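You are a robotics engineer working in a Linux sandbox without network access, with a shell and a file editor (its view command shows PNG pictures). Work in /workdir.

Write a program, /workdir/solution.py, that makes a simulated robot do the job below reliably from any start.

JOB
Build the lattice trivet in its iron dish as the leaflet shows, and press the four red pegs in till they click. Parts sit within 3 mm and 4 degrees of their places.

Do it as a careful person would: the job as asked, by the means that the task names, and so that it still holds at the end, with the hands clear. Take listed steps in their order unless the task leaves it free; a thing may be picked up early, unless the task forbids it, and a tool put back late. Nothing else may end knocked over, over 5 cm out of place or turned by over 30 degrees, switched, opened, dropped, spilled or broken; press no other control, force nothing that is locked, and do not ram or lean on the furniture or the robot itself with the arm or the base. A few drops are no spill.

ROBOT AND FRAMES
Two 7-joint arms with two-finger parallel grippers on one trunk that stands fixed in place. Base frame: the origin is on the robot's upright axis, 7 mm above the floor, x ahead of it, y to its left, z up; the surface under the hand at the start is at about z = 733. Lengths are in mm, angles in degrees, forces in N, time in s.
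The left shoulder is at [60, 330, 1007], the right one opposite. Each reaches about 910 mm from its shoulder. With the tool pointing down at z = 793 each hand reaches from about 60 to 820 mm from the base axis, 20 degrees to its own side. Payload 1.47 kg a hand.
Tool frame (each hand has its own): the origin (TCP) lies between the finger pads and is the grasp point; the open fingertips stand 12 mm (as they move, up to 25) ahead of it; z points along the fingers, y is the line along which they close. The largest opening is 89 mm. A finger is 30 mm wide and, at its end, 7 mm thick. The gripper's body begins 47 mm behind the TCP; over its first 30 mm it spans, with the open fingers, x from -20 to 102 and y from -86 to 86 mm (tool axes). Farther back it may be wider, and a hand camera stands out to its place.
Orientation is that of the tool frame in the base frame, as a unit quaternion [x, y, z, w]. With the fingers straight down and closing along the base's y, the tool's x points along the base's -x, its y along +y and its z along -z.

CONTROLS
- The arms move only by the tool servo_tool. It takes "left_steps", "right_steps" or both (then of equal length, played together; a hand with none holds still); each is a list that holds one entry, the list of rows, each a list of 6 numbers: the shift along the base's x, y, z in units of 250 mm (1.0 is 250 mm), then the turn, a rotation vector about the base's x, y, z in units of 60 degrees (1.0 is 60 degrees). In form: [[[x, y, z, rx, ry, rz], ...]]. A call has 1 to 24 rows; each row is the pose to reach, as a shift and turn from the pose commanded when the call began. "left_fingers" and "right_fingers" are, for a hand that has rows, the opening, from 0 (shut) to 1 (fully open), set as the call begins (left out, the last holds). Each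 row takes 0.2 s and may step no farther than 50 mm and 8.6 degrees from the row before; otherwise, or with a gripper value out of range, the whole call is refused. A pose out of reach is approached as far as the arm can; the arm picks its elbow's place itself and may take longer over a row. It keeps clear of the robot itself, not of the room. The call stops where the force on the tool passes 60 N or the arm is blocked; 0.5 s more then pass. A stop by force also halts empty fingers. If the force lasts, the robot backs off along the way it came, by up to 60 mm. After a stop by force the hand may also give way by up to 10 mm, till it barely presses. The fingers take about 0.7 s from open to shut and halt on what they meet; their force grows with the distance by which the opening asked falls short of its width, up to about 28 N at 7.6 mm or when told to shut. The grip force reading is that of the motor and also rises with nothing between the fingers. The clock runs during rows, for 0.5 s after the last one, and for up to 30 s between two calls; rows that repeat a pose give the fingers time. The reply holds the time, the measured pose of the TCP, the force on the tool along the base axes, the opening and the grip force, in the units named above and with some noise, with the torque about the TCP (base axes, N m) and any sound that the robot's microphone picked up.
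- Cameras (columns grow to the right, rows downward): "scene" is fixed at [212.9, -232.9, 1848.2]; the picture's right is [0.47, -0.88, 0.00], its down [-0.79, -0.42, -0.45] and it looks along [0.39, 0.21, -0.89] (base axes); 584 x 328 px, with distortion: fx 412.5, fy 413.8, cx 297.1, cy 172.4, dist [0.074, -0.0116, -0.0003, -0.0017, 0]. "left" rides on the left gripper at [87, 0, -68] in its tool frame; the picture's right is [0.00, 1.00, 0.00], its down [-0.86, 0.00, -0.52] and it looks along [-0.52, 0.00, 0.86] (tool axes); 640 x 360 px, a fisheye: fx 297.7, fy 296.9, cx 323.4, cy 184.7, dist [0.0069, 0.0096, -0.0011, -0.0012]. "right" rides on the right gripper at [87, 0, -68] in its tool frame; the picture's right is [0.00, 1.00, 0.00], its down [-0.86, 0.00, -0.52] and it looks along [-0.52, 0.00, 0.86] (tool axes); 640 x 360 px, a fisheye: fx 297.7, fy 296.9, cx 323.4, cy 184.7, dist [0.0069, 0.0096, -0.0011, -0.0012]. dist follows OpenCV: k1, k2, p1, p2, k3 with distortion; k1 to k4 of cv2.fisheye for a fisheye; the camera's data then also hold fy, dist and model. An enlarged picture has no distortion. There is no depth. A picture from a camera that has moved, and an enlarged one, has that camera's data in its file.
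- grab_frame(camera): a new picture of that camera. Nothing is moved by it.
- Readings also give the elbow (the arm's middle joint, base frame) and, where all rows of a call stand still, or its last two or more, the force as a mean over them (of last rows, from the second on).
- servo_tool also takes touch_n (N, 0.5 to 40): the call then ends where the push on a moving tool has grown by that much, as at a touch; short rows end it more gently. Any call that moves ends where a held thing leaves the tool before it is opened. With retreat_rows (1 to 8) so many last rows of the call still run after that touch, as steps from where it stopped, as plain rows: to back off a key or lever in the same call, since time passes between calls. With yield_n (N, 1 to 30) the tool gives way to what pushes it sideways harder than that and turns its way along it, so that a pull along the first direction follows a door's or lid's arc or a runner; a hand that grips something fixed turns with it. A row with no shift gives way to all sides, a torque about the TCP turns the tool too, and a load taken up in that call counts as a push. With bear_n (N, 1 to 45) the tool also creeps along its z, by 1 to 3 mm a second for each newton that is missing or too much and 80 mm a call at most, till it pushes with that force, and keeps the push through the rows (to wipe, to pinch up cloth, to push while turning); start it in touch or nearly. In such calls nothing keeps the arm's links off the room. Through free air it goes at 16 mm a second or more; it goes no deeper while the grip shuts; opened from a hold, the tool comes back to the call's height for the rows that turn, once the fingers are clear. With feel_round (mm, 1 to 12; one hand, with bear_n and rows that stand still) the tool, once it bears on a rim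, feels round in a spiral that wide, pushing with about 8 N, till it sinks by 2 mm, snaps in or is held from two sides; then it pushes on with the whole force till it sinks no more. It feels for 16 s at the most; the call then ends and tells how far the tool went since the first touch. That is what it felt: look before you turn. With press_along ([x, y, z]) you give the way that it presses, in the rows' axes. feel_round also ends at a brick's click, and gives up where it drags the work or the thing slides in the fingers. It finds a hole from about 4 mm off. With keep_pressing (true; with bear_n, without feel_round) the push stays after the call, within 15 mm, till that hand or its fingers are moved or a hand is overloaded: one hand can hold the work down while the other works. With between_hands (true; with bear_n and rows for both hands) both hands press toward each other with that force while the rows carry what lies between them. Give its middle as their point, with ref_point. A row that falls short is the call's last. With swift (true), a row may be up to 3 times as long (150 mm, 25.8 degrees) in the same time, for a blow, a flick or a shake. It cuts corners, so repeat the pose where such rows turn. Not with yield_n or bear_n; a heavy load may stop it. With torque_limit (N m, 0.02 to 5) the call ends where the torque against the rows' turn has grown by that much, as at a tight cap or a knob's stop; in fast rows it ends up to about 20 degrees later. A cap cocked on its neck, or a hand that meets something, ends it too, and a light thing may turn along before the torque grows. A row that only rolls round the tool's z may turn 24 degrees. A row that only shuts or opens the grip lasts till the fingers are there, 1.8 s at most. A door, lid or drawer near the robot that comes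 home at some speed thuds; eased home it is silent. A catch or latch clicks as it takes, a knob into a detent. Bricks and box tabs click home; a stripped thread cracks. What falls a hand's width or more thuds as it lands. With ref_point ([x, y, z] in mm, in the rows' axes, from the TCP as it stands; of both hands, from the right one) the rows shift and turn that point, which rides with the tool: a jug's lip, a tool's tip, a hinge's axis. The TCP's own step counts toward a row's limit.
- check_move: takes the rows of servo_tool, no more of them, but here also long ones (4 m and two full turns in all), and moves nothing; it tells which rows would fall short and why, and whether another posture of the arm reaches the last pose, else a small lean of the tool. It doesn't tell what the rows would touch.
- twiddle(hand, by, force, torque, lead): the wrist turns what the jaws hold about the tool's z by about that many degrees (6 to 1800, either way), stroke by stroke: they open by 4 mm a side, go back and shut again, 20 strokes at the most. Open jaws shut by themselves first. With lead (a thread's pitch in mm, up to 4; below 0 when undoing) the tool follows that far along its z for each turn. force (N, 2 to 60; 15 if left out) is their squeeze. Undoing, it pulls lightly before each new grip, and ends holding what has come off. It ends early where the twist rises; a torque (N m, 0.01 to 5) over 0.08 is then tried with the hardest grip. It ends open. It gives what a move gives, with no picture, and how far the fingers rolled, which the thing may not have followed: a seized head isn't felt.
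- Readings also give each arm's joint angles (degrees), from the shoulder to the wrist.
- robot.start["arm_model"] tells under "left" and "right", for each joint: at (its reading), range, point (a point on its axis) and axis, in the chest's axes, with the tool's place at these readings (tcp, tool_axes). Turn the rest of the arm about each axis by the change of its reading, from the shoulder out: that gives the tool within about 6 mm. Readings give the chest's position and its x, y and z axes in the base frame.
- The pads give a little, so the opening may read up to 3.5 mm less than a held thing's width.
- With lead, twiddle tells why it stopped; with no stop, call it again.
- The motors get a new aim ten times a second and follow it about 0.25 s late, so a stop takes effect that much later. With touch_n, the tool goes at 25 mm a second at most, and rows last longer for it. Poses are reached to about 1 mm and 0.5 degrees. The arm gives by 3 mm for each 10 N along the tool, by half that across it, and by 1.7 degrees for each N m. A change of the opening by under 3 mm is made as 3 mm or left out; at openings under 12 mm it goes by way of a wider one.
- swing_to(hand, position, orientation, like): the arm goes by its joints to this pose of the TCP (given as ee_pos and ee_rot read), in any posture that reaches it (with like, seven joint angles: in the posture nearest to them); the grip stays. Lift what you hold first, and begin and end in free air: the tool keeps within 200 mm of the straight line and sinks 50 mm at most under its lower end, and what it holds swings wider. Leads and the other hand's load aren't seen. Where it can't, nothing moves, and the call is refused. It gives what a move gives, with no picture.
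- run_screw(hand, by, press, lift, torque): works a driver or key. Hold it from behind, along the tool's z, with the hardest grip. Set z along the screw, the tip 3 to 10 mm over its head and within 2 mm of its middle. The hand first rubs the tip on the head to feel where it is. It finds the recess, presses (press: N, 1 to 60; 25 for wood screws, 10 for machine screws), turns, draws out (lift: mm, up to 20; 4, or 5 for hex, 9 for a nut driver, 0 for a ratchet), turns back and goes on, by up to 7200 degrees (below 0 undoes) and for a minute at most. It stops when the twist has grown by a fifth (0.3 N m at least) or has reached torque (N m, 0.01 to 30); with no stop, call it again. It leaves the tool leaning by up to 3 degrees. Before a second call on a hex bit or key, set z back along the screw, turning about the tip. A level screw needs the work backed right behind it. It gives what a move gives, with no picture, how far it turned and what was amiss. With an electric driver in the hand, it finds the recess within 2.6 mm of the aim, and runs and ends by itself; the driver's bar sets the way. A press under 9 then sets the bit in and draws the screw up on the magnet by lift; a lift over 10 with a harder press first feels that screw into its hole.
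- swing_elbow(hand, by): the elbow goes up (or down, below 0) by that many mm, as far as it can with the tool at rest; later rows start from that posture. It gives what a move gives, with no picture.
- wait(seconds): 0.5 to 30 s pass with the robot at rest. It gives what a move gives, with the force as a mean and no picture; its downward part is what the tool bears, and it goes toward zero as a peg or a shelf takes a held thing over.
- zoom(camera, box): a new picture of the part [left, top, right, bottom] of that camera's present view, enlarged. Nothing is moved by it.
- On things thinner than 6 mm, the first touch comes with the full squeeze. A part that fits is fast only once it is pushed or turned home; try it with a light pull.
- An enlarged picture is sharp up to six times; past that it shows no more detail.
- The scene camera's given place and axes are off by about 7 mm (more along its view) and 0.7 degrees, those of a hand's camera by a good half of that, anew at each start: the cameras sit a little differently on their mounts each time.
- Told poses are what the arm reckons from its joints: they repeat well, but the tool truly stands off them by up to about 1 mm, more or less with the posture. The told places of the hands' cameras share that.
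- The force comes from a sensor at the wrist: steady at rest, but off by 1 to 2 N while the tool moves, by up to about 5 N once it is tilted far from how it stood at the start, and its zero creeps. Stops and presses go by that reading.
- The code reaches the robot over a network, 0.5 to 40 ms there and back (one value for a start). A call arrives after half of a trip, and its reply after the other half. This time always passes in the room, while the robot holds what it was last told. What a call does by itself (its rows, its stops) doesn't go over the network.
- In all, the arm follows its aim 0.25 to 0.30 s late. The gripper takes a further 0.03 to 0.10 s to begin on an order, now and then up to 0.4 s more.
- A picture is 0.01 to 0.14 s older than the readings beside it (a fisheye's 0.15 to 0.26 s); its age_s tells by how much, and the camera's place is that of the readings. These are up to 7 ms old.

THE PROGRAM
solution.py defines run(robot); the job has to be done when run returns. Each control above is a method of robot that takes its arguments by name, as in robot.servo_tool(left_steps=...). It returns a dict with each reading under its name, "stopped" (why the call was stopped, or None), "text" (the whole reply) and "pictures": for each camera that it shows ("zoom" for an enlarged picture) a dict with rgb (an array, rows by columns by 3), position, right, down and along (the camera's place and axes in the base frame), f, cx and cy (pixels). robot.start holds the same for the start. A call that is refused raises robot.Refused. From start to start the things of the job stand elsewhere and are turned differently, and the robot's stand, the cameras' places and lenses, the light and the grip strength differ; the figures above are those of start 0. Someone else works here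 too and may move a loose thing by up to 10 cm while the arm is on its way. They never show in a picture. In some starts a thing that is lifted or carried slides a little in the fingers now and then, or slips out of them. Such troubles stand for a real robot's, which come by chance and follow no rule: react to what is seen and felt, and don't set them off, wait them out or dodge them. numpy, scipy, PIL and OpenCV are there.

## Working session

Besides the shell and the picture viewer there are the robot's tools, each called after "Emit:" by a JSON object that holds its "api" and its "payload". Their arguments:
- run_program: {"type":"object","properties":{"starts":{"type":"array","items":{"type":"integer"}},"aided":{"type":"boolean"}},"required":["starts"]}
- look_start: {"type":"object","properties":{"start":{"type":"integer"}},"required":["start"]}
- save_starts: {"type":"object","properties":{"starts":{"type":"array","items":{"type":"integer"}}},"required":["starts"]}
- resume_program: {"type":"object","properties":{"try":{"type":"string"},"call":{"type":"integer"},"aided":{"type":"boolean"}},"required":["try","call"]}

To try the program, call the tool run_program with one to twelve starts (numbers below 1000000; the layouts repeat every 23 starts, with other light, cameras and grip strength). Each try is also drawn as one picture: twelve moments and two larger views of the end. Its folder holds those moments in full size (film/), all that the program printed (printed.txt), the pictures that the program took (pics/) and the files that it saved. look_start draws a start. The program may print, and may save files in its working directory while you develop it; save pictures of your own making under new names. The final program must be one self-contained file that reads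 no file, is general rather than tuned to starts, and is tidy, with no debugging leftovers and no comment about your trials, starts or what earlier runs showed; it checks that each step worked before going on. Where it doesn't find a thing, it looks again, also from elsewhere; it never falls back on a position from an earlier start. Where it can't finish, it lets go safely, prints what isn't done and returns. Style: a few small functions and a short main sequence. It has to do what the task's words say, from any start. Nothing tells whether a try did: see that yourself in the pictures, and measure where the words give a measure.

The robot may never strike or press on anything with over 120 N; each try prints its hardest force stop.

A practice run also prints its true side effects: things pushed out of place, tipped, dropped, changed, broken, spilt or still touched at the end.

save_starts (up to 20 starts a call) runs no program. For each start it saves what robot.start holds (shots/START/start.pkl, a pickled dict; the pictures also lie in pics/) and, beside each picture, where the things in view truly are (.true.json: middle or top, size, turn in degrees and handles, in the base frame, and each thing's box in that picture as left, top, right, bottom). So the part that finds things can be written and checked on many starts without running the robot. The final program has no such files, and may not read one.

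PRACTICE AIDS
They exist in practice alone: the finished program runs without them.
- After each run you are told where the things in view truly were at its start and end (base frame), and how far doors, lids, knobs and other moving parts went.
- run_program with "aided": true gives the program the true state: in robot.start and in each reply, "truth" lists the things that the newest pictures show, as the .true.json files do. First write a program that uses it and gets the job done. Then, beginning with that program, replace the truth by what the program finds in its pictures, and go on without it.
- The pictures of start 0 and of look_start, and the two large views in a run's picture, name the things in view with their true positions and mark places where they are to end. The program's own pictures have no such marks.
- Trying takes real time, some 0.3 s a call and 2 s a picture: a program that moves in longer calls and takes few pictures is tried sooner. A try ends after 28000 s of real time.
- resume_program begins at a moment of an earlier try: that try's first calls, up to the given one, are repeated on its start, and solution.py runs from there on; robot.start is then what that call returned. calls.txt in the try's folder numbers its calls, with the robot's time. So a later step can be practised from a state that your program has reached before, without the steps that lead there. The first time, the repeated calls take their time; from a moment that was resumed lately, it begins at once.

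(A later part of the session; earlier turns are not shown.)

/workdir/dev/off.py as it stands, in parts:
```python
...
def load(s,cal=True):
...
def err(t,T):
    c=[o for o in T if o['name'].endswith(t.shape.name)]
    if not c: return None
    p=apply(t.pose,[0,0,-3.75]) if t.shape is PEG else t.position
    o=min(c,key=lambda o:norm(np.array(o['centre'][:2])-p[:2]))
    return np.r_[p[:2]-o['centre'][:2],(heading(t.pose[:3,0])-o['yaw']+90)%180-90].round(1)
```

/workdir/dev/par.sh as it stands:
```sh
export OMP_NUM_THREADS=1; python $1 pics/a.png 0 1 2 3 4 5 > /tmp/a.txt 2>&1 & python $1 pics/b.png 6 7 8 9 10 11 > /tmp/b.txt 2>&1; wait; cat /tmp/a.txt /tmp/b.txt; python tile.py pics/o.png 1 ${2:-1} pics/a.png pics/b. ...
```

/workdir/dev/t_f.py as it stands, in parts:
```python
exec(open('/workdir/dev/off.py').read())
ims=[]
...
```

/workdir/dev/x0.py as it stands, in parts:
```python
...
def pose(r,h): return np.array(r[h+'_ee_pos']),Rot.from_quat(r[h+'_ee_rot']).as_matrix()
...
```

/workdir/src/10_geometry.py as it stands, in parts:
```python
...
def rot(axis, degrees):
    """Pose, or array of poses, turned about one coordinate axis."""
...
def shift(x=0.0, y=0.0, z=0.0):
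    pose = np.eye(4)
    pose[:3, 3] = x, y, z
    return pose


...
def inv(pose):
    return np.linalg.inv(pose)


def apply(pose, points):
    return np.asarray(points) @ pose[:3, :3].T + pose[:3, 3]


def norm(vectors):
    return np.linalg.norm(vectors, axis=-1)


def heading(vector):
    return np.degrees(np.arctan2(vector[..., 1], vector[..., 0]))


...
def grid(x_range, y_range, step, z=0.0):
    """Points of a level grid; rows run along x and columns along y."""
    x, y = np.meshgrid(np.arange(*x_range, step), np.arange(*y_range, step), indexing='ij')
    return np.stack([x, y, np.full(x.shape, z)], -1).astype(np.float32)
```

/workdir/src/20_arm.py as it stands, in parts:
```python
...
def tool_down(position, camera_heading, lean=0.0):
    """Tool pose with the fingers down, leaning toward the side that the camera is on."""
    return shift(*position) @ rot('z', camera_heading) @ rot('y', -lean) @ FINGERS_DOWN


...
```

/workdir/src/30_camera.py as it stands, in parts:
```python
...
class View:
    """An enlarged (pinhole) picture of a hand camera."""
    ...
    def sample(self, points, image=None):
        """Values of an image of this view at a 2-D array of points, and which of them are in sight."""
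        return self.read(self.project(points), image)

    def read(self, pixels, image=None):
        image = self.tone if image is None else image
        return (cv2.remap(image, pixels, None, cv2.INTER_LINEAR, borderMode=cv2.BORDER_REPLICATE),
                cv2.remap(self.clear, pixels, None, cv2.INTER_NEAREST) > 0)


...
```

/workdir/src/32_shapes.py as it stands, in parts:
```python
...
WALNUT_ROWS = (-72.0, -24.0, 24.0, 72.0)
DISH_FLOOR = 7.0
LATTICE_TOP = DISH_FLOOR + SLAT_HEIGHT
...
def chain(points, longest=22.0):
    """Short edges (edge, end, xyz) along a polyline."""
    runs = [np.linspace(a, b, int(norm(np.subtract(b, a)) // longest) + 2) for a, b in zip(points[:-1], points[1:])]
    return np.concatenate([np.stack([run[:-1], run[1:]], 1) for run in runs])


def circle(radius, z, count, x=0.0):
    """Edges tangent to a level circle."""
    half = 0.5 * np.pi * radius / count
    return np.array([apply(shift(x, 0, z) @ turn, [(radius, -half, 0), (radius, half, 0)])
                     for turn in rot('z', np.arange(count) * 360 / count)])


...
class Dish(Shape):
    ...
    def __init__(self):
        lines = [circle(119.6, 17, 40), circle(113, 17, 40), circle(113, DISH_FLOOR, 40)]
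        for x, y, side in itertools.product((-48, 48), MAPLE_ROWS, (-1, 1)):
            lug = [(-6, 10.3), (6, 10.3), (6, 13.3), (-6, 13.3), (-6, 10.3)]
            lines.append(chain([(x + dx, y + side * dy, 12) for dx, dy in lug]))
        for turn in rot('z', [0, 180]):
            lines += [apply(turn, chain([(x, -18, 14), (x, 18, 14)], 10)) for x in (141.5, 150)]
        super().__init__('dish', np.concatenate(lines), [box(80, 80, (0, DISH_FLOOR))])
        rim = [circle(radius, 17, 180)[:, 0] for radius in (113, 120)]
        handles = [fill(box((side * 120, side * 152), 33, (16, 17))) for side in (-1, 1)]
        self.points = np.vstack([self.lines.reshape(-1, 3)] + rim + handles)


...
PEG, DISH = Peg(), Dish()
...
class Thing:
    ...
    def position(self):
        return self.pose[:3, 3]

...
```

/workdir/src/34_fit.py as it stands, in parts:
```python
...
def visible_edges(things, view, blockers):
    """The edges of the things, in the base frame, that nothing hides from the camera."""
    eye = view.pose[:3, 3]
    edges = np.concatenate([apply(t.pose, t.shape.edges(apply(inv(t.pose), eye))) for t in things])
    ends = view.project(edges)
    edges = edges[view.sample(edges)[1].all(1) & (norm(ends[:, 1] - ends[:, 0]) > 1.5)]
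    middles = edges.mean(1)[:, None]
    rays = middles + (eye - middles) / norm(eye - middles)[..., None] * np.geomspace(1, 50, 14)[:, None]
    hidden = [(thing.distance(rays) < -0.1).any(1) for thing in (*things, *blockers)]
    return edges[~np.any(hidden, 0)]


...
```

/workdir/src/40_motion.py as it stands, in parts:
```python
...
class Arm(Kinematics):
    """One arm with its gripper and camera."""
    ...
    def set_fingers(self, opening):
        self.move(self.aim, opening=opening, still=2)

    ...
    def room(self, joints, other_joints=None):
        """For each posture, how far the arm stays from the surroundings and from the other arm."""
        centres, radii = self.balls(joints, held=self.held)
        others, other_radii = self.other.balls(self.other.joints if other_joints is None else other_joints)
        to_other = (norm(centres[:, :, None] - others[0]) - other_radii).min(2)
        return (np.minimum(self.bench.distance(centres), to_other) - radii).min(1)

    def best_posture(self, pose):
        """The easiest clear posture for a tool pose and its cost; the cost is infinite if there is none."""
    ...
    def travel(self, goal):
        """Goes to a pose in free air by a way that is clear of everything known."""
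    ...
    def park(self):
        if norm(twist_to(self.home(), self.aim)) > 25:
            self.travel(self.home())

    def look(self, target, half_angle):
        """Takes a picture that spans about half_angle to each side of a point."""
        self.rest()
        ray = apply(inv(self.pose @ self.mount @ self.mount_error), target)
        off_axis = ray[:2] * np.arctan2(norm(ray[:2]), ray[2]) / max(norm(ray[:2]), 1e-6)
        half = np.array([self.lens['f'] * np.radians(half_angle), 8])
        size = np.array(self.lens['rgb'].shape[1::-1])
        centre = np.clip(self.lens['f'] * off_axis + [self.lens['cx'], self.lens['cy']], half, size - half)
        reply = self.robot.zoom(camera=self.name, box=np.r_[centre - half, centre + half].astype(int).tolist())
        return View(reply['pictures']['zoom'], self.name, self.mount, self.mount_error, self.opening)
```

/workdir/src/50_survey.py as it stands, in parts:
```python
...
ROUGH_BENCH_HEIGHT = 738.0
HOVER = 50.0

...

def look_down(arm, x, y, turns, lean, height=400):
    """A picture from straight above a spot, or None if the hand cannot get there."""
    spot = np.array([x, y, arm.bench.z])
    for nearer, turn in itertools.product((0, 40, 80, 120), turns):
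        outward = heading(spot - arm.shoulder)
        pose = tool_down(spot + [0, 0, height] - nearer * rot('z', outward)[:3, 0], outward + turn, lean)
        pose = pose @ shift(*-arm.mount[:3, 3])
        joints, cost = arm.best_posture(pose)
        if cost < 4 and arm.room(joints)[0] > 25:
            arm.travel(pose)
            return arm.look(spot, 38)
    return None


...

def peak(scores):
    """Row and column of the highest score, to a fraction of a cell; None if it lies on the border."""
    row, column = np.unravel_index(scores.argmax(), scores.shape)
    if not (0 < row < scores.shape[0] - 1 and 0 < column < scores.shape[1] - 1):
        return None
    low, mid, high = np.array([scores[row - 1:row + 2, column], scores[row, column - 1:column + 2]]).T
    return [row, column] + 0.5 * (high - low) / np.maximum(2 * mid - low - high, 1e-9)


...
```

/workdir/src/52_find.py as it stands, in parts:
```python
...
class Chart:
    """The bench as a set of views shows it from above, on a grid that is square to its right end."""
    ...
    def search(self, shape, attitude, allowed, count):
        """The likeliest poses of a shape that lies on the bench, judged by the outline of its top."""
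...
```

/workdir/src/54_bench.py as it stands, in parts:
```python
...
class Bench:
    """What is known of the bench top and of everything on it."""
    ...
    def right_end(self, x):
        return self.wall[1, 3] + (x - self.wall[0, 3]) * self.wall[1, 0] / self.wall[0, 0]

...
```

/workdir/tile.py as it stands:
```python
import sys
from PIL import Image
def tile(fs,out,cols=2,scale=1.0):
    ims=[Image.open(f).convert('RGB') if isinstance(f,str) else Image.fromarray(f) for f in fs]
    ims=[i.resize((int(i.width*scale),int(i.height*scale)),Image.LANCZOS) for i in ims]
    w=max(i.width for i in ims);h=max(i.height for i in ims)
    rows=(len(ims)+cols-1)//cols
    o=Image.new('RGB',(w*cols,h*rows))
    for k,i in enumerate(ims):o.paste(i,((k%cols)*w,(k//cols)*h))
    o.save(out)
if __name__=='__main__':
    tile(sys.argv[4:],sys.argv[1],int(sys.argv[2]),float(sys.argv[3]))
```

```bash
cd /workdir && sed -n '18,400p' runs/009_start3/log.txt | grep -v "fingers'\|plan " | cut -c1-170 | awk 'NR>16' | head -150
```

```text
[49 t91]     swing l  [500.1  -9.5 809.5] F [ 0.4  0.1 -0.1] w 0.0 [ 38  28  -1 107   1  45   0] 
[50 t96]     servo l {'touch_n': 3} [499.9 -10.  760.3] F [ 0.1 -0.1  0.5] w 0.0  stopped in row 20 (left hand): the force on the tool changed by as muc
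[51 t98]     servo l  [499.9 -10.1 810.1] F [-0.1  0.1 -0.1] w 0.0  
[51 t98] stock z 736.15 built [] 13s
[51 t98]       dish [ 654. -157.  734.] 87 [-0. -0.  1.] m=0.52 [-0.4  1.2 -2.3  0.7]
[51 t98]       peg block [736. 128. 747.] 86 [ 0. -0.  1.] m=0.81 [-0.7  0.7  0.  -0.4]
[51 t98]       long maple slat [620. 159. 746.] 85 [-0.  0.  1.] m=0.71 [-0.4  1.  -0.1  0.1]
[51 t98]       short maple slat [417.  65. 746.] 18 [-0.  0.  1.] m=0.70 [ 0.2  0.8 -0.2 -0.3]
[51 t98]       short maple slat [ 443. -105.  746.] 127 [-0.  0.  1.] m=0.65 [-0.4  0.  -0.4  0.4]
[51 t98]       long walnut slat [ 416. -453.  746.] 73 [0. 0. 1.] m=0.69 [-0.3  0.5 -0.2 -0.1]
[51 t98]       short walnut slat [ 702. -419.  746.] 97 [0. 0. 1.] m=0.65 [-0.   0.8  0.2  0.5]
[51 t98]       long walnut slat [ 591. -458.  746.] 87 [ 0. -0.  1.] m=0.61 [-0.   0.7  0.3  0.1]
[51 t98]       short walnut slat [ 533. -409.  746.] 91 [0. 0. 1.] m=0.55 [ 0.1  0.5  0.2 -0.3]
[51 t98]       red peg [492. 178. 748.] 0 [ 0.  0. -1.] m=0.84 [ -0.1   0.1   0.5 -37.4]
[51 t98]       red peg [528.  90. 748.] -1 [ 0. -0. -1.] m=0.83 [ -0.1   0.4   0.5 -12. ]
[51 t98]       red peg [677.  55. 748.] 0 [ 0.  0. -1.] m=0.83 [ -0.3   1.    0.4 -72.2]
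[51 t98]       red peg [775.  30. 748.] 1 [ 0. -0. -1.] m=0.82 [  0.3   1.3   0.3 -18.6]
[51 t98] >> fetch [0]
[51 t98] >> take []
[52 t120]     swing l  [379.4 495.  966.2] F [ 0.  -0.1  0.1] w 0.0 [-27 -21   0 138   0  63 -27] 
[54 t124]     swing r  [619.7 156.7 818.8] F [ 0.2 -0.3  0.3] w 40.0 [ 39  65   1  43   7  66 -49] 
[56 t125]   fit 1 look_at_part long maple slat 1 m=0.75 [-0.  -0.4  0.1  0.   0.   0. ] err [-0.4  0.6 -0.   0.1]
[58 t128]     servo r {'touch_n': 4} [619.3 156.  799.7] F [0.2 0.  0.1] w 26.7  
[59 t130]     servo r {'touch_n': 4} [619.4 156.2 768.9] F [ 0.3 -0.1  0. ] w 26.7  
[61 t133]     servo r  [619.3 156.4 819.4] F [ 0.1 -0.1 -1.1] w 15.9  
[61 t133] >> put_in_place [0]
[62 t135]     swing r  [ 653.2 -158.   827.5] F [ 0.2 -0.1 -0.2] w 15.9 [  9  35   6  93   8  50 -78] 
[64 t136]   fit 2 look_in_hand long maple slat 1 m=0.68 [ 0.5  0.1 -0.9 -0.   0.6  0. ] err [ 0.4  0.7  0.1 -0.4]
[66 t137]   fit 3 look_at_dish dish 1 m=0.48 [ 1.1  0.1 -1.1  0.2  0.1  0.3] err [ 0.8  1.3 -3.4  1. ]
[67 t140]     servo r {'touch_n': 4} [ 654.8 -159.8  799. ] F [ 0.3 -0.1 -0.5] w 15.9  
[68 t143]     servo r {'touch_n': 4} [ 654.3 -159.3  779.8] F [ 0.6  0.  -0.1] w 15.9  stopped in row 13 (right hand): the force on the tool changed by as mu
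[69 t144]     servo r  [ 654.3 -159.4  784.1] F [ 0.1 -0.3 -0.4] w 15.9  
[70 t145]     servo r {'touch_n': 4} [ 654.9 -158.5  784. ] F [ 0.1 -0.2 -0.8] w 15.9  
[71 t146]     servo r {'touch_n': 4} [ 654.7 -158.2  779.2] F [ 0.7  0.1 -0.2] w 15.9  stopped in row 5 (right hand): the force on the tool changed by as muc
[73 t149]     servo r  [ 654.7 -158.   830.1] F [ 0.4 -0.2  0. ] w 26.4  
[73 t149] >> fetch [1]
[73 t149] >> take []
[75 t154]     swing r  [417.4  65.1 817.2] F [ 0.2 -0.3 -0.1] w 39.7 [ 48  23  -1 113   0  44  30] 
[77 t155]   fit 4 look_at_part short maple slat 1 m=0.74 [-0.1  0.3 -0.1  0.  -0.  -0. ] err [ 0.   1.2 -0.3 -0.3]
[79 t158]     servo r {'touch_n': 4} [417.4  65.  797.5] F [ 0.1 -0.3  0.1] w 26.4  
[80 t159]     servo r {'touch_n': 4} [417.4  64.9 766.6] F [ 0.  -0.3  0.1] w 26.4  
[82 t162]     servo r  [417.1  64.9 816.4] F [ 0.  -0.3 -0.5] w 15.9  
[82 t162] >> put_in_place [1]
[83 t165]     swing r  [ 602.8 -154.   824.2] F [ 0.   0.  -0.4] w 15.9 [ 15  29   3 103  -2  48 -68] 
[85 t166]   fit 5 look_in_hand short maple slat 1 m=0.75 [-0.5 -0.1  2.6  0.   0.3 -0.1] err [-0.5 -0.3 -0.1 -0.2]
[87 t167]   fit 6 look_at_dish dish 2 m=0.51 [-0.3 -0.1 -0.1  0.1  0.3 -1.4] err [ 0.5  1.2 -3.5 -0.4]
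[87 t167]   fit 7 look_at_dish long maple slat 1 m=0.57 [ 0.5 -0.3  0.  -0.   0.   0.1] err [ 0.8 -0.4 -2.9 -0.3]
[88 t169]     servo r {'touch_n': 4} [ 603.7 -151.7  800.2] F [ 0.3 -0.2 -0.3] w 15.9  
[89 t172]     servo r {'touch_n': 4} [ 603.2 -151.6  777. ] F [-0.3  0.1  0.5] w 15.9  stopped in row 15 (right hand): the force on the tool changed by as mu
[91 t176]     servo r  [ 603.9 -152.1  827.3] F [0.2 0.1 0.1] w 27.3  
[91 t176] >> fetch [2]
[91 t176] >> take []
[93 t181]     swing r  [ 442.5 -105.3  817. ] F [ 0.1 -0.3  0. ] w 40.0 [ 34   9  -4 134   1  37  82] 
[95 t182]   fit 8 look_at_part short maple slat 1 m=0.68 [-0.2  0.9  0.1  0.   0.   0. ] err [-0.6  0.9 -0.3  0.4]
[97 t184]     servo r {'touch_n': 4} [ 442.3 -104.5  797.1] F [ 0.1 -0.4  0. ] w 27.3  
[98 t186]     servo r {'touch_n': 4} [ 442.5 -104.3  767.3] F [ 0.2 -0.2  0.2] w 27.3  
[100 t189]     servo r  [ 442.5 -104.3  817. ] F [ 0.  -0.2 -0.7] w 15.9  
[100 t189] >> put_in_place [2]
[101 t193]     swing r  [ 707.  -160.6  824. ] F [ 0.1 -0.3 -0.2] w 15.9 [ 11  48   5  70  -4  62 -69] 
[103 t194]   fit 9 look_in_hand short maple slat 1 m=0.66 [ 0.3 -0.   0.2  0.   0.1 -0. ] err [-0.2  0.9  0.   0.4]
[105 t195]   fit 10 look_at_dish dish 3 m=0.42 [-0.6  0.8  1.9 -0.2 -0.1  0.2] err [-0.1  2.  -1.5 -0.2]
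[105 t195]   fit 11 look_at_dish long maple slat 2 m=0.67 [ 0.4 -0.  -0.  -0.   0.   0. ] err [-0.   0.3 -1.  -0.2]
[106 t197]     servo r {'touch_n': 4} [ 706.  -160.   798.9] F [ 0.2  0.  -0.2] w 15.9  
[107 t201]     servo r {'touch_n': 4} [ 706.8 -160.   774.2] F [-0.1 -0.3  0.5] w 15.9  stopped in row 15 (right hand): the force on the tool changed by as mu
[109 t204]     servo r  [ 705.5 -159.3  824. ] F [-0.1  0.1 -0.2] w 27.3  
[109 t204] >> fetch [3]
[109 t204] >> take []
[111 t212]     swing r  [ 592.6 -432.5  817.9] F [ 0.3 -0.1 -0.2] w 40.3 [ -5  25  -6 110   4  45  80] 
[113 t213]   fit 12 look_at_part long walnut slat 1 m=0.76 [ 0.5 -0.3 -0.  -0.   0.  -0. ] err [0.5 0.3 0.3 0.1]
[115 t215]     servo r {'touch_n': 4} [ 592.8 -432.2  797. ] F [0.2 0.  0.2] w 27.3  
[116 t217]     servo r {'touch_n': 4} [ 593.  -432.3  767.5] F [ 0.  -0.1  0.1] w 27.3  
[118 t220]     servo r  [ 592.9 -433.   817.9] F [ 0.1 -0.1 -0.6] w 15.9  
[118 t220] >> put_in_place [3]
[119 t222]     swing r  [ 626.7 -177.8  825.9] F [ 0.  -0.1 -0.7] w 15.9 [16 31 -1 98  1 51 19] 
[121 t224]   fit 13 look_in_hand long walnut slat 1 m=0.62 [ 0.1 -0.2  0.6 -0.   0.2 -0. ] err [-0.5  1.3 -0.3 -0.3]
[123 t224]   fit 14 look_at_dish dish 4 m=0.44 [ 0.1  0.5  0.7 -0.3  0.1  0. ] err [ 0.1  2.5 -0.8 -0.2]
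[123 t224]   fit 15 look_at_dish long maple slat 3 m=0.55 [ 0.5  0.   0.  -0.  -0.   0. ] err [ 0.1  1.1 -0.3 -0.1]
[124 t226]     servo r {'touch_n': 4} [ 626.5 -176.9  800.7] F [ 0.  -0.1 -0.7] w 15.9  
[125 t230]     servo r {'touch_n': 4} [ 627.1 -176.8  774.8] F [ 0.3 -0.2 -0.4] w 15.9  stopped in row 15 (right hand): the force on the tool changed by as mu
[127 t233]     servo r  [ 627.  -177.   825.3] F [ 0.3 -0.2 -0.3] w 27.3  
[127 t233] >> fetch [4]
[127 t233] >> take []
[129 t239]     swing r  [ 423.  -429.1  816.7] F [ 0.3 -0.1  0.2] w 40.3 [-10  -2  -5 148   0  34 -88] 
[131 t240]   fit 16 look_at_part long walnut slat 1 m=0.78 [ 0.1 -0.9 -0.1  0.  -0.   0.1] err [-0.2 -0.4 -0.3 -0. ]
[133 t243]     servo r {'touch_n': 4} [ 423.2 -430.   797.2] F [ 0.1  0.  -0.2] w 27.3  
[134 t245]     servo r {'touch_n': 4} [ 423.1 -429.8  766.9] F [ 0.1 -0.1  0. ] w 27.3  
[136 t248]     servo r  [ 423.2 -429.6  817.3] F [ 0.2 -0.1 -0.5] w 15.9  
[136 t248] >> put_in_place [4]
[137 t251]     swing r  [ 682.3 -132.9  826.6] F [ 0.1 -0.2 -0.1] w 15.9 [19 45 -1 75  1 60 21] 
[139 t252]   fit 17 look_in_hand long walnut slat 1 m=0.80 [ 0.3 -0.1  0.5  0.  -0.2  0. ] err [ 0.3  0.5 -0.6 -0. ]
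[141 t253]   fit 18 look_at_dish dish 5 m=0.37 [ 0.5  0.5  0.3  0.  -0.2  0. ] err [ 0.6  3.  -0.6 -0.1]
[141 t253]   fit 19 look_at_dish long maple slat 4 m=0.45 [ 0.1  0.  -0.  -0.  -0.  -0. ] err [-0.4  1.1 -0.1 -0.2]
[142 t255]     servo r {'touch_n': 4} [ 681.8 -132.9  800.2] F [ 0.  -0.1 -0.4] w 15.9  
[143 t258]     servo r {'touch_n': 4} [ 682.3 -133.2  783.1] F [ 0.1 -0.7  0.1] w 15.9  stopped in row 12 (right hand): the force on the tool changed by as mu
[144 t258]     servo r  [ 682.2 -133.   787.1] F [ 0.2 -0.3 -0.8] w 15.9  
[145 t259]     servo r {'touch_n': 4} [ 683.4 -132.5  786.8] F [-1.5 -0.1 -0.2] w 15.9  
[146 t261]     servo r {'touch_n': 4} [ 682.7 -132.7  783.4] F [-0.4 -0.2 -0.3] w 15.9  stopped in row 5 (right hand): the force on the tool changed by as muc
[147 t262]     servo r  [ 683.2 -132.6  787.2] F [-1.7 -0.1 -1.2] w 15.9  
[148 t262]     servo r {'touch_n': 4} [ 681.1 -133.3  787.3] F [ 1.  -0.2 -0.8] w 15.9  
[149 t264]     servo r {'touch_n': 4} [ 681.4 -132.6  774.5] F [ 0.3 -0.2  1.4] w 15.9  
[151 t268]     servo r  [ 680.6 -133.1  823. ] F [ 0.5 -0.1 -0.4] w 27.3  
[151 t268] >> fetch [5]
[151 t268] >> take []
[153 t273]     swing r  [ 706.  -444.4  816.2] F [0.2 0.1 0.1] w 40.3 [-8 46 -3 75  2 59 71] 
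[155 t274]   fit 20 look_at_part short walnut slat 1 m=0.68 [ 0.2  0.3 -0.1  0.  -0.   0.1] err [0.2 1.1 0.1 0.6]
[157 t278]     servo r {'touch_n': 4} [ 705.7 -445.2  797.2] F [ 0.4  0.  -0.1] w 27.3  
[158 t280]     servo r {'touch_n': 4} [ 705.2 -444.9  767.2] F [0.3 0.  0. ] w 27.3  
[160 t283]     servo r  [ 705.1 -444.5  817.3] F [ 0.  -0.1 -0.6] w 15.9  
[160 t283] >> put_in_place [5]
[161 t285]     swing r  [ 675.1 -228.4  827.1] F [ 0.3 -0.3 -0.3] w 15.9 [ 9 38  1 87 -1 55 14] 
[163 t286]   fit 21 look_in_hand short walnut slat 1 m=0.65 [ 0.1 -0.3  0.5 -0.   0.   0.1] err [-0.7  0.7 -0.5 -0.3]
[165 t287]   fit 22 look_at_dish dish 6 m=0.41 [-0.3  0.3  0.6  0.  -0.   0.1] err [ 0.3  3.3  0.1 -0. ]
[165 t287]   fit 23 look_at_dish long maple slat 5 m=0.57 [ 0. -0. -0.  0. -0. -0.] err [ 0.3  1.4  0.5 -0. ]
[166 t289]     servo r {'touch_n': 4} [ 675.1 -228.5  800.9] F [ 0.1  0.  -0.1] w 15.9  
[167 t292]     servo r {'touch_n': 4} [ 675.2 -228.6  774.1] F [-1.3 -0.4  3.6] w 15.9  
[169 t295]     servo r  [ 674.4 -228.3  822.9] F [ 0.3  0.  -0.4] w 27.3  
[169 t295] >> fetch [6]
[169 t295] >> take []
[171 t300]     swing r  [ 533.2 -435.   817.2] F [ 0.4 -0.2 -0.5] w 40.3 [ -7  15  -6 125   2  40  75] 
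[173 t301]   fit 24 look_at_part short walnut slat 1 m=0.63 [ 0.5  0.5 -0.1 -0.  -0.   0.2] err [ 0.6  0.9  0.1 -0.1]
[175 t304]     servo r {'touch_n': 4} [ 533.9 -433.5  797.1] F [0.1 0.  0. ] w 27.3  
[176 t306]     servo r {'touch_n': 4} [ 534.1 -433.8  766.8] F [ 0.2  0.  -0.1] w 27.3  
[178 t309]     servo r  [ 534.2 -434.3  817.3] F [ 0.   0.  -0.6] w 15.9  
[178 t309] >> put_in_place [6]
[179 t310]     swing r  [ 645.8 -283.1  826.6] F [ 0.5  5.5 -2.1] w 0.0 [ 5 32 -1 97  1 52 52] stopped (right hand): the held thing left the tool; the commanded pose
[179 t310] TROUBLE the right arm was stopped: stopped (right hand): the held thing left the tool; the commanded pose is now the measured one
Traceback (most recent call last):
  File "solution.py", line 1349, in run
    try: _run(_Robot(robot))
         ~~~~^^^^^^^^^^^^^^^
  File "solution.py", line 1264, in run
    put_in_place(fetch(arms, bench, step), step)
    ~~~~~~~~~~~~^^^^^^^^^^^^^^^^^^^^^^^^^^^^^^^^
  File "solution.py", line 1324, in g
    try: r = f(*a, **k)
             ~^^^^^^^^^
  File "solution.py", line 1209, in put_in_place
    arm.travel(shift(z=HOVER) @ reach.tool)
    ~~~~~~~~~~^^^^^^^^^^^^^^^^^^^^^^^^^^^^^
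  File "solution.py", line 554, in travel
    self.swing(pose, joints)
    ~~~~~~~~~~^^^^^^^^^^^^^^
  File "solution.py", line 535, in swing
    raise Trouble(f'the {self.name} arm was stopped: {self.reply["stopped"]}')
<run_path>.Trouble: the right arm was stopped: stopped (right hand): the held thing left the tool; the commanded pose is now the measured one
[179 t310] END cpu 51
```

View /workdir/runs/009_start3/film.png

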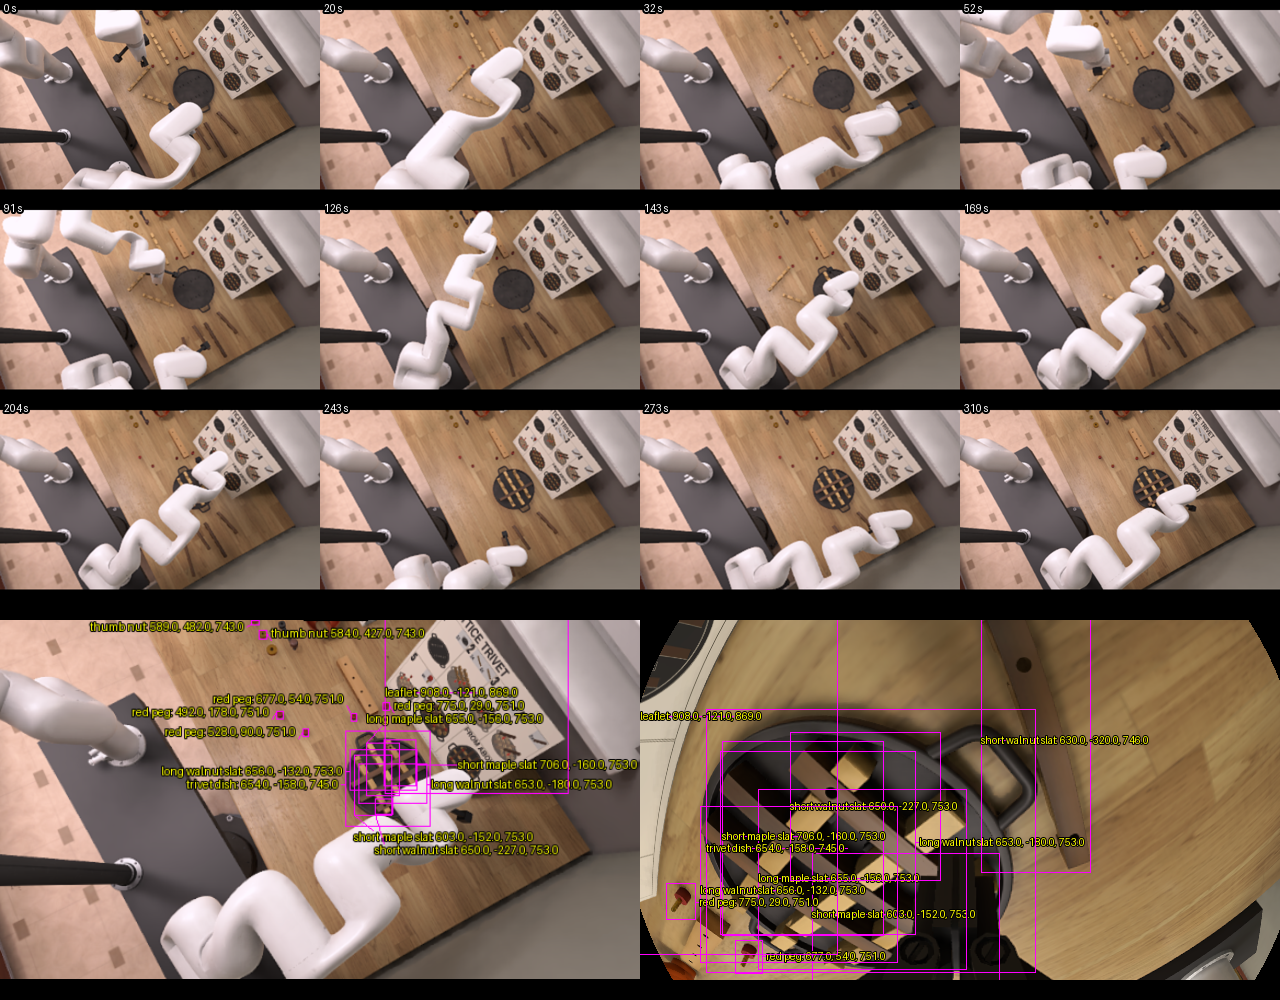

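```bash
cd /workdir/runs/009_start3 && python ../../tile.py ../../pics/o.png 3 1 fit001.jpg fit002.jpg fit003.jpg fit006.jpg fit015.jpg fit022.jpg; ls pics | sed -n '30,44p'
```

```text
048_zoom.png
051_zoom.json
051_zoom.png
055_zoom.json
055_zoom.png
058_zoom.json
058_zoom.png
069_zoom.json
069_zoom.png
079_zoom.json
079_zoom.png
081_zoom.json
081_zoom.png
094_zoom.json
094_zoom.png
```

View /workdir/pics/o.png

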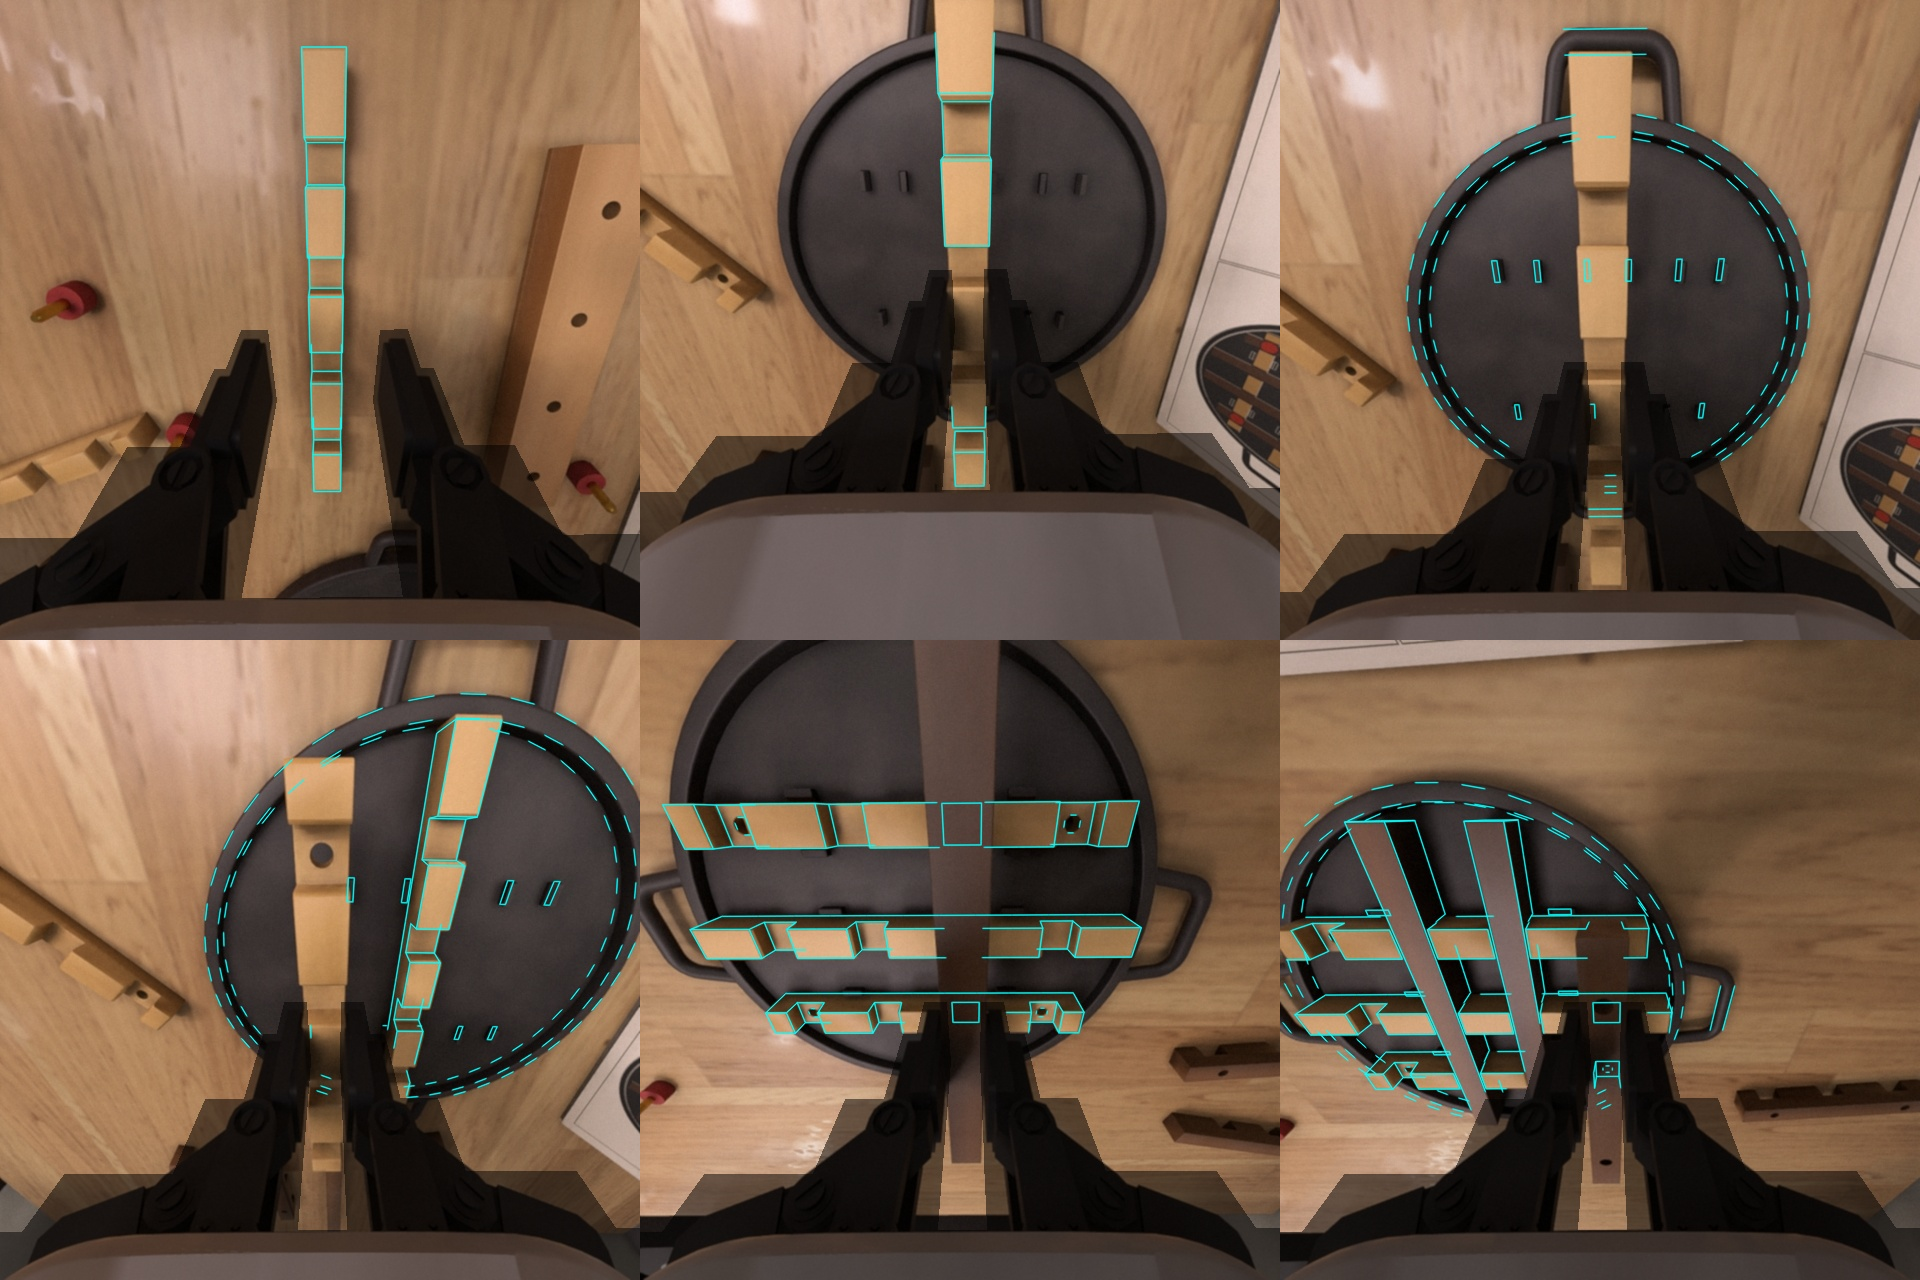

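```bash
cd /workdir && cat > dev/t_r.py <<'E'
exec(open('/workdir/dev/off.py').read())
r=np.arange(100,130,0.1);bins=np.arange(-0.7,0.71,0.02)
A=np.zeros((len(bins),len(r)));N=np.zeros(len(bins));B=0;M=0
for s in range(12):
    views,T,z,wall=load(s)
    c=Chart(views,wall,z);d=c.search(DISH,np.eye(4),c.open,1)[0]
    P=shift(*d.position[:2],z)@rot('z',heading(d.pose[:3,0]))
    print(s,d.position[2]-z,err(d,T),end=' | ')
    dirs=rot('z',np.r_[25:155:2,205:335:2])[:,:3,0]
    pts=apply(P,dirs[:,None]*r[:,None]+[0,0,17])
    for v in views:
        t,seen=v.sample(pts);t=t.mean(2)
        eye=apply(inv(P),v.pose[:3,3]);sl=(dirs@eye-116)/(eye[2]-17)
        for k in np.where(seen.all(1)&(abs(sl)<.7)&(norm(eye[:2])<330))[0]:
            i=int(round((sl[k]+.7)/.02));A[i]+=t[k]-t[k,:10].mean();N[i]+=1
        if norm(eye[:2])<120:
            t,seen=v.sample(apply(P,grid((-165,165),(-80,80),.33,12)));t=t.mean(2);B=B+(t-np.median(t))*seen;M=M+seen
A/=np.maximum(N,1)[:,None];G=np.gradient(A,axis=1)
print()
for i in range(5,len(bins),6):
    g=ndimage.gaussian_filter1d(G[i],2);print(round(bins[i],2),[(round(r[k],1),round(g[k]*100,1)) for k in range(1,len(r)-1) if abs(g[k])>.004 and abs(g[k])>abs(g[k-1]) and abs(g[k])>=abs(g[k+1])].__repr__().replace('np.float64',''))
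f=lambda a:cv2.cvtColor((a*160+128).clip(0,255).astype(np.uint8),cv2.COLOR_GRAY2RGB)
tile([cv2.resize(f(A),(900,426)),f((B/M).T*2)],'pics/o.png',1)
E
python dev/t_r.py
```

```text
0 -1.7457998539912296 [-0.   0.9  0.3] | 1 -1.452618545188443 [0.3 0.6 0.9] | 2 -2.4627664346566007 [-0.5  0.1  0.5] | 3 -2.258665033920579 [-0.2  1.4  0.2] | 4 -1.619397669377463 [ 1.   0.6 -0.4] | 5 -1.2174350229927313 [ 1.  -0.1 -0.1] | 6 -1.7309853886363271 [-1.1  0.2  0.3] | 7 -1.989341070765363 [-0.4  0.6 -1. ] | 8 -2.037727227623577 [-0.6 -0.1  0.3] | 9 -2.167220857445841 [ 0.1 -0.  -1.6] | 10 -1.982754596072823 [-1.1 -0.1  1.1] | 11 -1.6659874439943678 [-0.4  0.4  0. ] | 
-0.6 [((102.7), (-0.5)), ((106.6), (-4.8)), ((111.1), (5.6)), ((116.1), (-0.5)), ((118.0), (4.5))]
-0.48 [((104.7), (-0.5)), ((107.9), (-5.4)), ((111.6), (6.1)), ((116.9), (-0.7)), ((118.5), (4.3))]
-0.36 [((104.9), (-0.4)), ((106.1), (-0.5)), ((109.1), (-4.3)), ((112.0), (5.4)), ((117.4), (-0.6)), ((119.0), (3.8))]
-0.24 [((110.2), (-3.4)), ((112.5), (4.6)), ((117.9), (-0.4)), ((119.5), (3.2)), ((122.8), (0.5))]
-0.12 [((111.3), (-3.3)), ((113.0), (4.8)), ((118.6), (-0.6)), ((120.1), (3.0)), ((123.9), (0.7))]
0.0 [((109.6), (-0.4)), ((112.1), (-1.7)), ((113.6), (3.1)), ((119.2), (-0.9)), ((120.9), (2.6)), ((124.8), (0.6))]
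0.12 [((109.8), (-0.5)), ((113.8), (1.9)), ((120.1), (-1.7)), ((121.7), (3.0)), ((125.2), (0.6)), ((125.9), (0.6))]
0.24 [((114.2), (1.3)), ((120.8), (-2.8)), ((123.5), (3.1)), ((126.9), (0.7))]
0.36 [((114.9), (0.9)), ((121.5), (-3.3)), ((125.0), (3.4)), ((128.9), (0.8))]
0.48 [((115.6), (0.8)), ((120.1), (1.1)), ((121.8), (-4.0)), ((126.5), (4.5)), ((129.1), (0.9))]
0.6 []
```

View /workdir/pics/o.png

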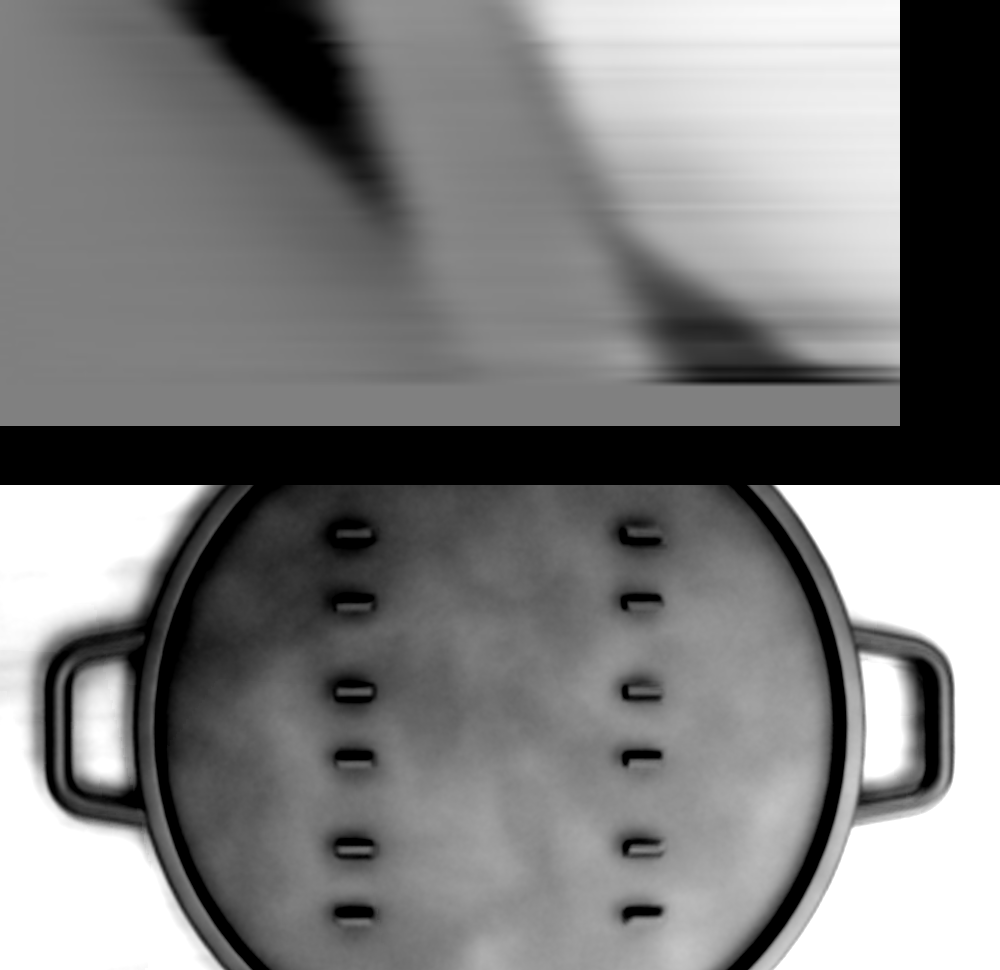

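```bash
cd /workdir && python - <<'E'
p='src/32_shapes.py';s=open(p).read()
s=s.replace("lines = [circle(119.6, 17, 40), circle(113, 17, 40), circle(113, DISH_FLOOR, 40)]","lines = [circle(120.1, DISH_RIM, 40), circle(113.2, DISH_RIM, 40), circle(112.9, DISH_FLOOR, 40)]")
s=s.replace("DISH_FLOOR = 7.0","DISH_FLOOR, DISH_RIM = 7.0, 13.0")
s=s.replace("lug = [(-6, 10.3), (6, 10.3), (6, 13.3), (-6, 13.3), (-6, 10.3)]","lug = [(-6, 10), (6, 10), (6, 13), (-6, 13), (-6, 10)]")
s=s.replace('''        for turn in rot('z', [0, 180]):
            lines += [apply(turn, chain([(x, -18, 14), (x, 18, 14)], 10)) for x in (141.5, 150)]
''','''        handle = [((122, 32.7), (139, 29.3)), ((122, 24.8), (136, 22)), ((141.5, 0), (141.5, 13)), ((150, 0), (150, 13))]
        for edge, mirror in itertools.product(handle, itertools.product((-1, 1), (-1, 1), (1,))):
            lines.append(chain([(x, y, 12) for x, y in edge], 7) * mirror)
''').replace("circle(radius, 17, 180)","circle(radius, DISH_RIM, 180)")
open(p,'w').write(s)
p='src/34_fit.py';s=open(p).read()
s=s.replace("np.geomspace(1, 50, 14)[:, None]","np.linspace(1, 10, 22)[:, None] ** 2")
open(p,'w').write(s)
p='src/40_motion.py';s=open(p).read()
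s=s.replace("def look(self, target, half_angle):","def look(self, target, half_angle=90):").replace('"""Takes a picture that spans about half_angle to each side of a point."""','"""Enlarges a square of the camera\'s view about a point, as wide as the view allows."""')
s=s.replace('''        half = np.array([self.lens['f'] * np.radians(half_angle), 8])
        size = np.array(self.lens['rgb'].shape[1::-1])
''','''        size = np.array(self.lens['rgb'].shape[1::-1])
        half = min(int(self.lens['f'] * np.radians(half_angle)), size[1] // 2)
''')
open(p,'w').write(s)
p='src/50_survey.py';s=open(p).read()
a=s.index("def look_down");b=s.index("def peak")
s=s[:a]+'''def look_down(arm, x, y, turn):
    """A picture from above a spot, with the hand turned about as asked; None if it cannot get there."""
    spot = np.array([x, y, arm.bench.z])
    outward = heading(spot - arm.shoulder)
    for nearer, less, lean in itertools.product((0, 50, 100, 150), (0, -20, 20, -40, 40), (25, 15, 35)):
        eye = spot + [0, 0, SURVEY_HEIGHT] - nearer * rot('z', outward)[:3, 0]
        pose = tool_down(eye, outward + turn + less, lean + nearer / 10) @ shift(*-arm.mount[:3, 3])
        joints, cost = arm.best_posture(pose)
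        if cost < 4 and arm.room(joints)[0] > 25:
            arm.travel(pose)
            return arm.look(spot)
    return None


def sweep(arm, offset):
    """Overlapping pictures of this arm's side of the bench, with the hand turned in various ways."""
    arm.other.park()
    arm.set_fingers(0)
    outer, inner = (arm.bench.right_end(600) + 150, -70) if arm.name == 'right' else (390, 60)
    middle = (outer + inner) / 2
    spots = ((430, outer, 0), (430, middle, -90), (430, inner, 90), (600, inner, 0), (760, inner, -20),
             (760, middle, 0), (600, middle, 45), (600, outer, -45), (760, outer, 0))
    return [view for x, y, turn in spots if (view := look_down(arm, x + offset, y, turn))]


'''+s[b:]
s=s.replace("HOVER = 50.0","SURVEY_HEIGHT = 410.0\nHOVER = 50.0")
open(p,'w').write(s)
E
cat > dev/t_c.py <<'E'
exec(open('/workdir/dev/off.py').read())
class Rb:
    class Refused(Exception):pass
ims=[]
for s in map(int,sys.argv[2:]):
    views,T,z,wall=load(s);rb=Rb();rb.start=pickle.load(open(f'shots/{s}/start.pkl','rb'))
    b=Bench();b.wall=wall;L,R=Arm(rb,'left',b),Arm(rb,'right',b);L.other,R.other=R,L
    def swing(a,pose,q):a.aim=a.pose=pose;a.joints=q
    def look(a,t):
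        c=a.pose@a.mount
        return View(dict(rgb=views[0].rgb,f=464,cx=320,cy=320,position=c[:3,3],right=c[:3,0],down=c[:3,1],along=c[:3,2]),a.name,a.mount,np.eye(4),0)
    Arm.swing,Arm.look,Arm.set_fingers=swing,look,lambda a,o:0
    V=sweep(R,0)+sweep(L,0)
    fl=grid((240,1020),(-800,600),3,z);n=sum(v.sample(fl)[1]*1 for v in V)
    im=cv2.applyColorMap((n*36).clip(0,255).astype(np.uint8),cv2.COLORMAP_JET)[...,::-1].copy();im[apply(inv(wall),fl)[...,1]<0]=0
    for v in V: cv2.circle(im,(int((v.pose[1,3]+800)/3),int((v.pose[0,3]-240)/3)),3,(255,255,255),-1)
    for t in T: cv2.circle(im,(int((t['centre'][1]+800)/3),int((t['centre'][0]-240)/3)),2,(0,0,0),-1)
    ims.append(im[::-1,::-1]);print(s,len(V),end='; ')
tile(ims,sys.argv[1],3)
E
bash dev/par.sh dev/t_c.py 0.8
```

```text
0 18; Traceback (most recent call last):
  File "/workdir/dev/t_c.py", line 13, in <module>
    V=sweep(R,0)+sweep(L,0)
      ~~~~~^^^^^
  File "/workdir/src/50_survey.py", line 47, in sweep
    return [view for x, y, turn in spots if (view := look_down(arm, x + offset, y, turn))]
                                                     ~~~~~~~~~^^^^^^^^^^^^^^^^^^^^^^^^^^
  File "/workdir/src/50_survey.py", line 34, in look_down
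    arm.travel(pose)
    ~~~~~~~~~~^^^^^^
  File "/workdir/src/40_motion.py", line 111, in travel
    raise Trouble(f'the {self.name} arm has no clear way to {goal[:3, 3].round()}')
Trouble: the right arm has no clear way to [ 458. -110. 1049.]
6 18; 7 18; 8 18; 9 18; Traceback (most recent call last):
  File "/workdir/dev/t_c.py", line 13, in <module>
    V=sweep(R,0)+sweep(L,0)
      ~~~~~^^^^^
  File "/workdir/src/50_survey.py", line 47, in sweep
    return [view for x, y, turn in spots if (view := look_down(arm, x + offset, y, turn))]
                                                     ~~~~~~~~~^^^^^^^^^^^^^^^^^^^^^^^^^^
  File "/workdir/src/50_survey.py", line 34, in look_down
    arm.travel(pose)
    ~~~~~~~~~~^^^^^^
  File "/workdir/src/40_motion.py", line 111, in travel
    raise Trouble(f'the {self.name} arm has no clear way to {goal[:3, 3].round()}')
Trouble: the right arm has no clear way to [ 458. -111. 1049.]
```

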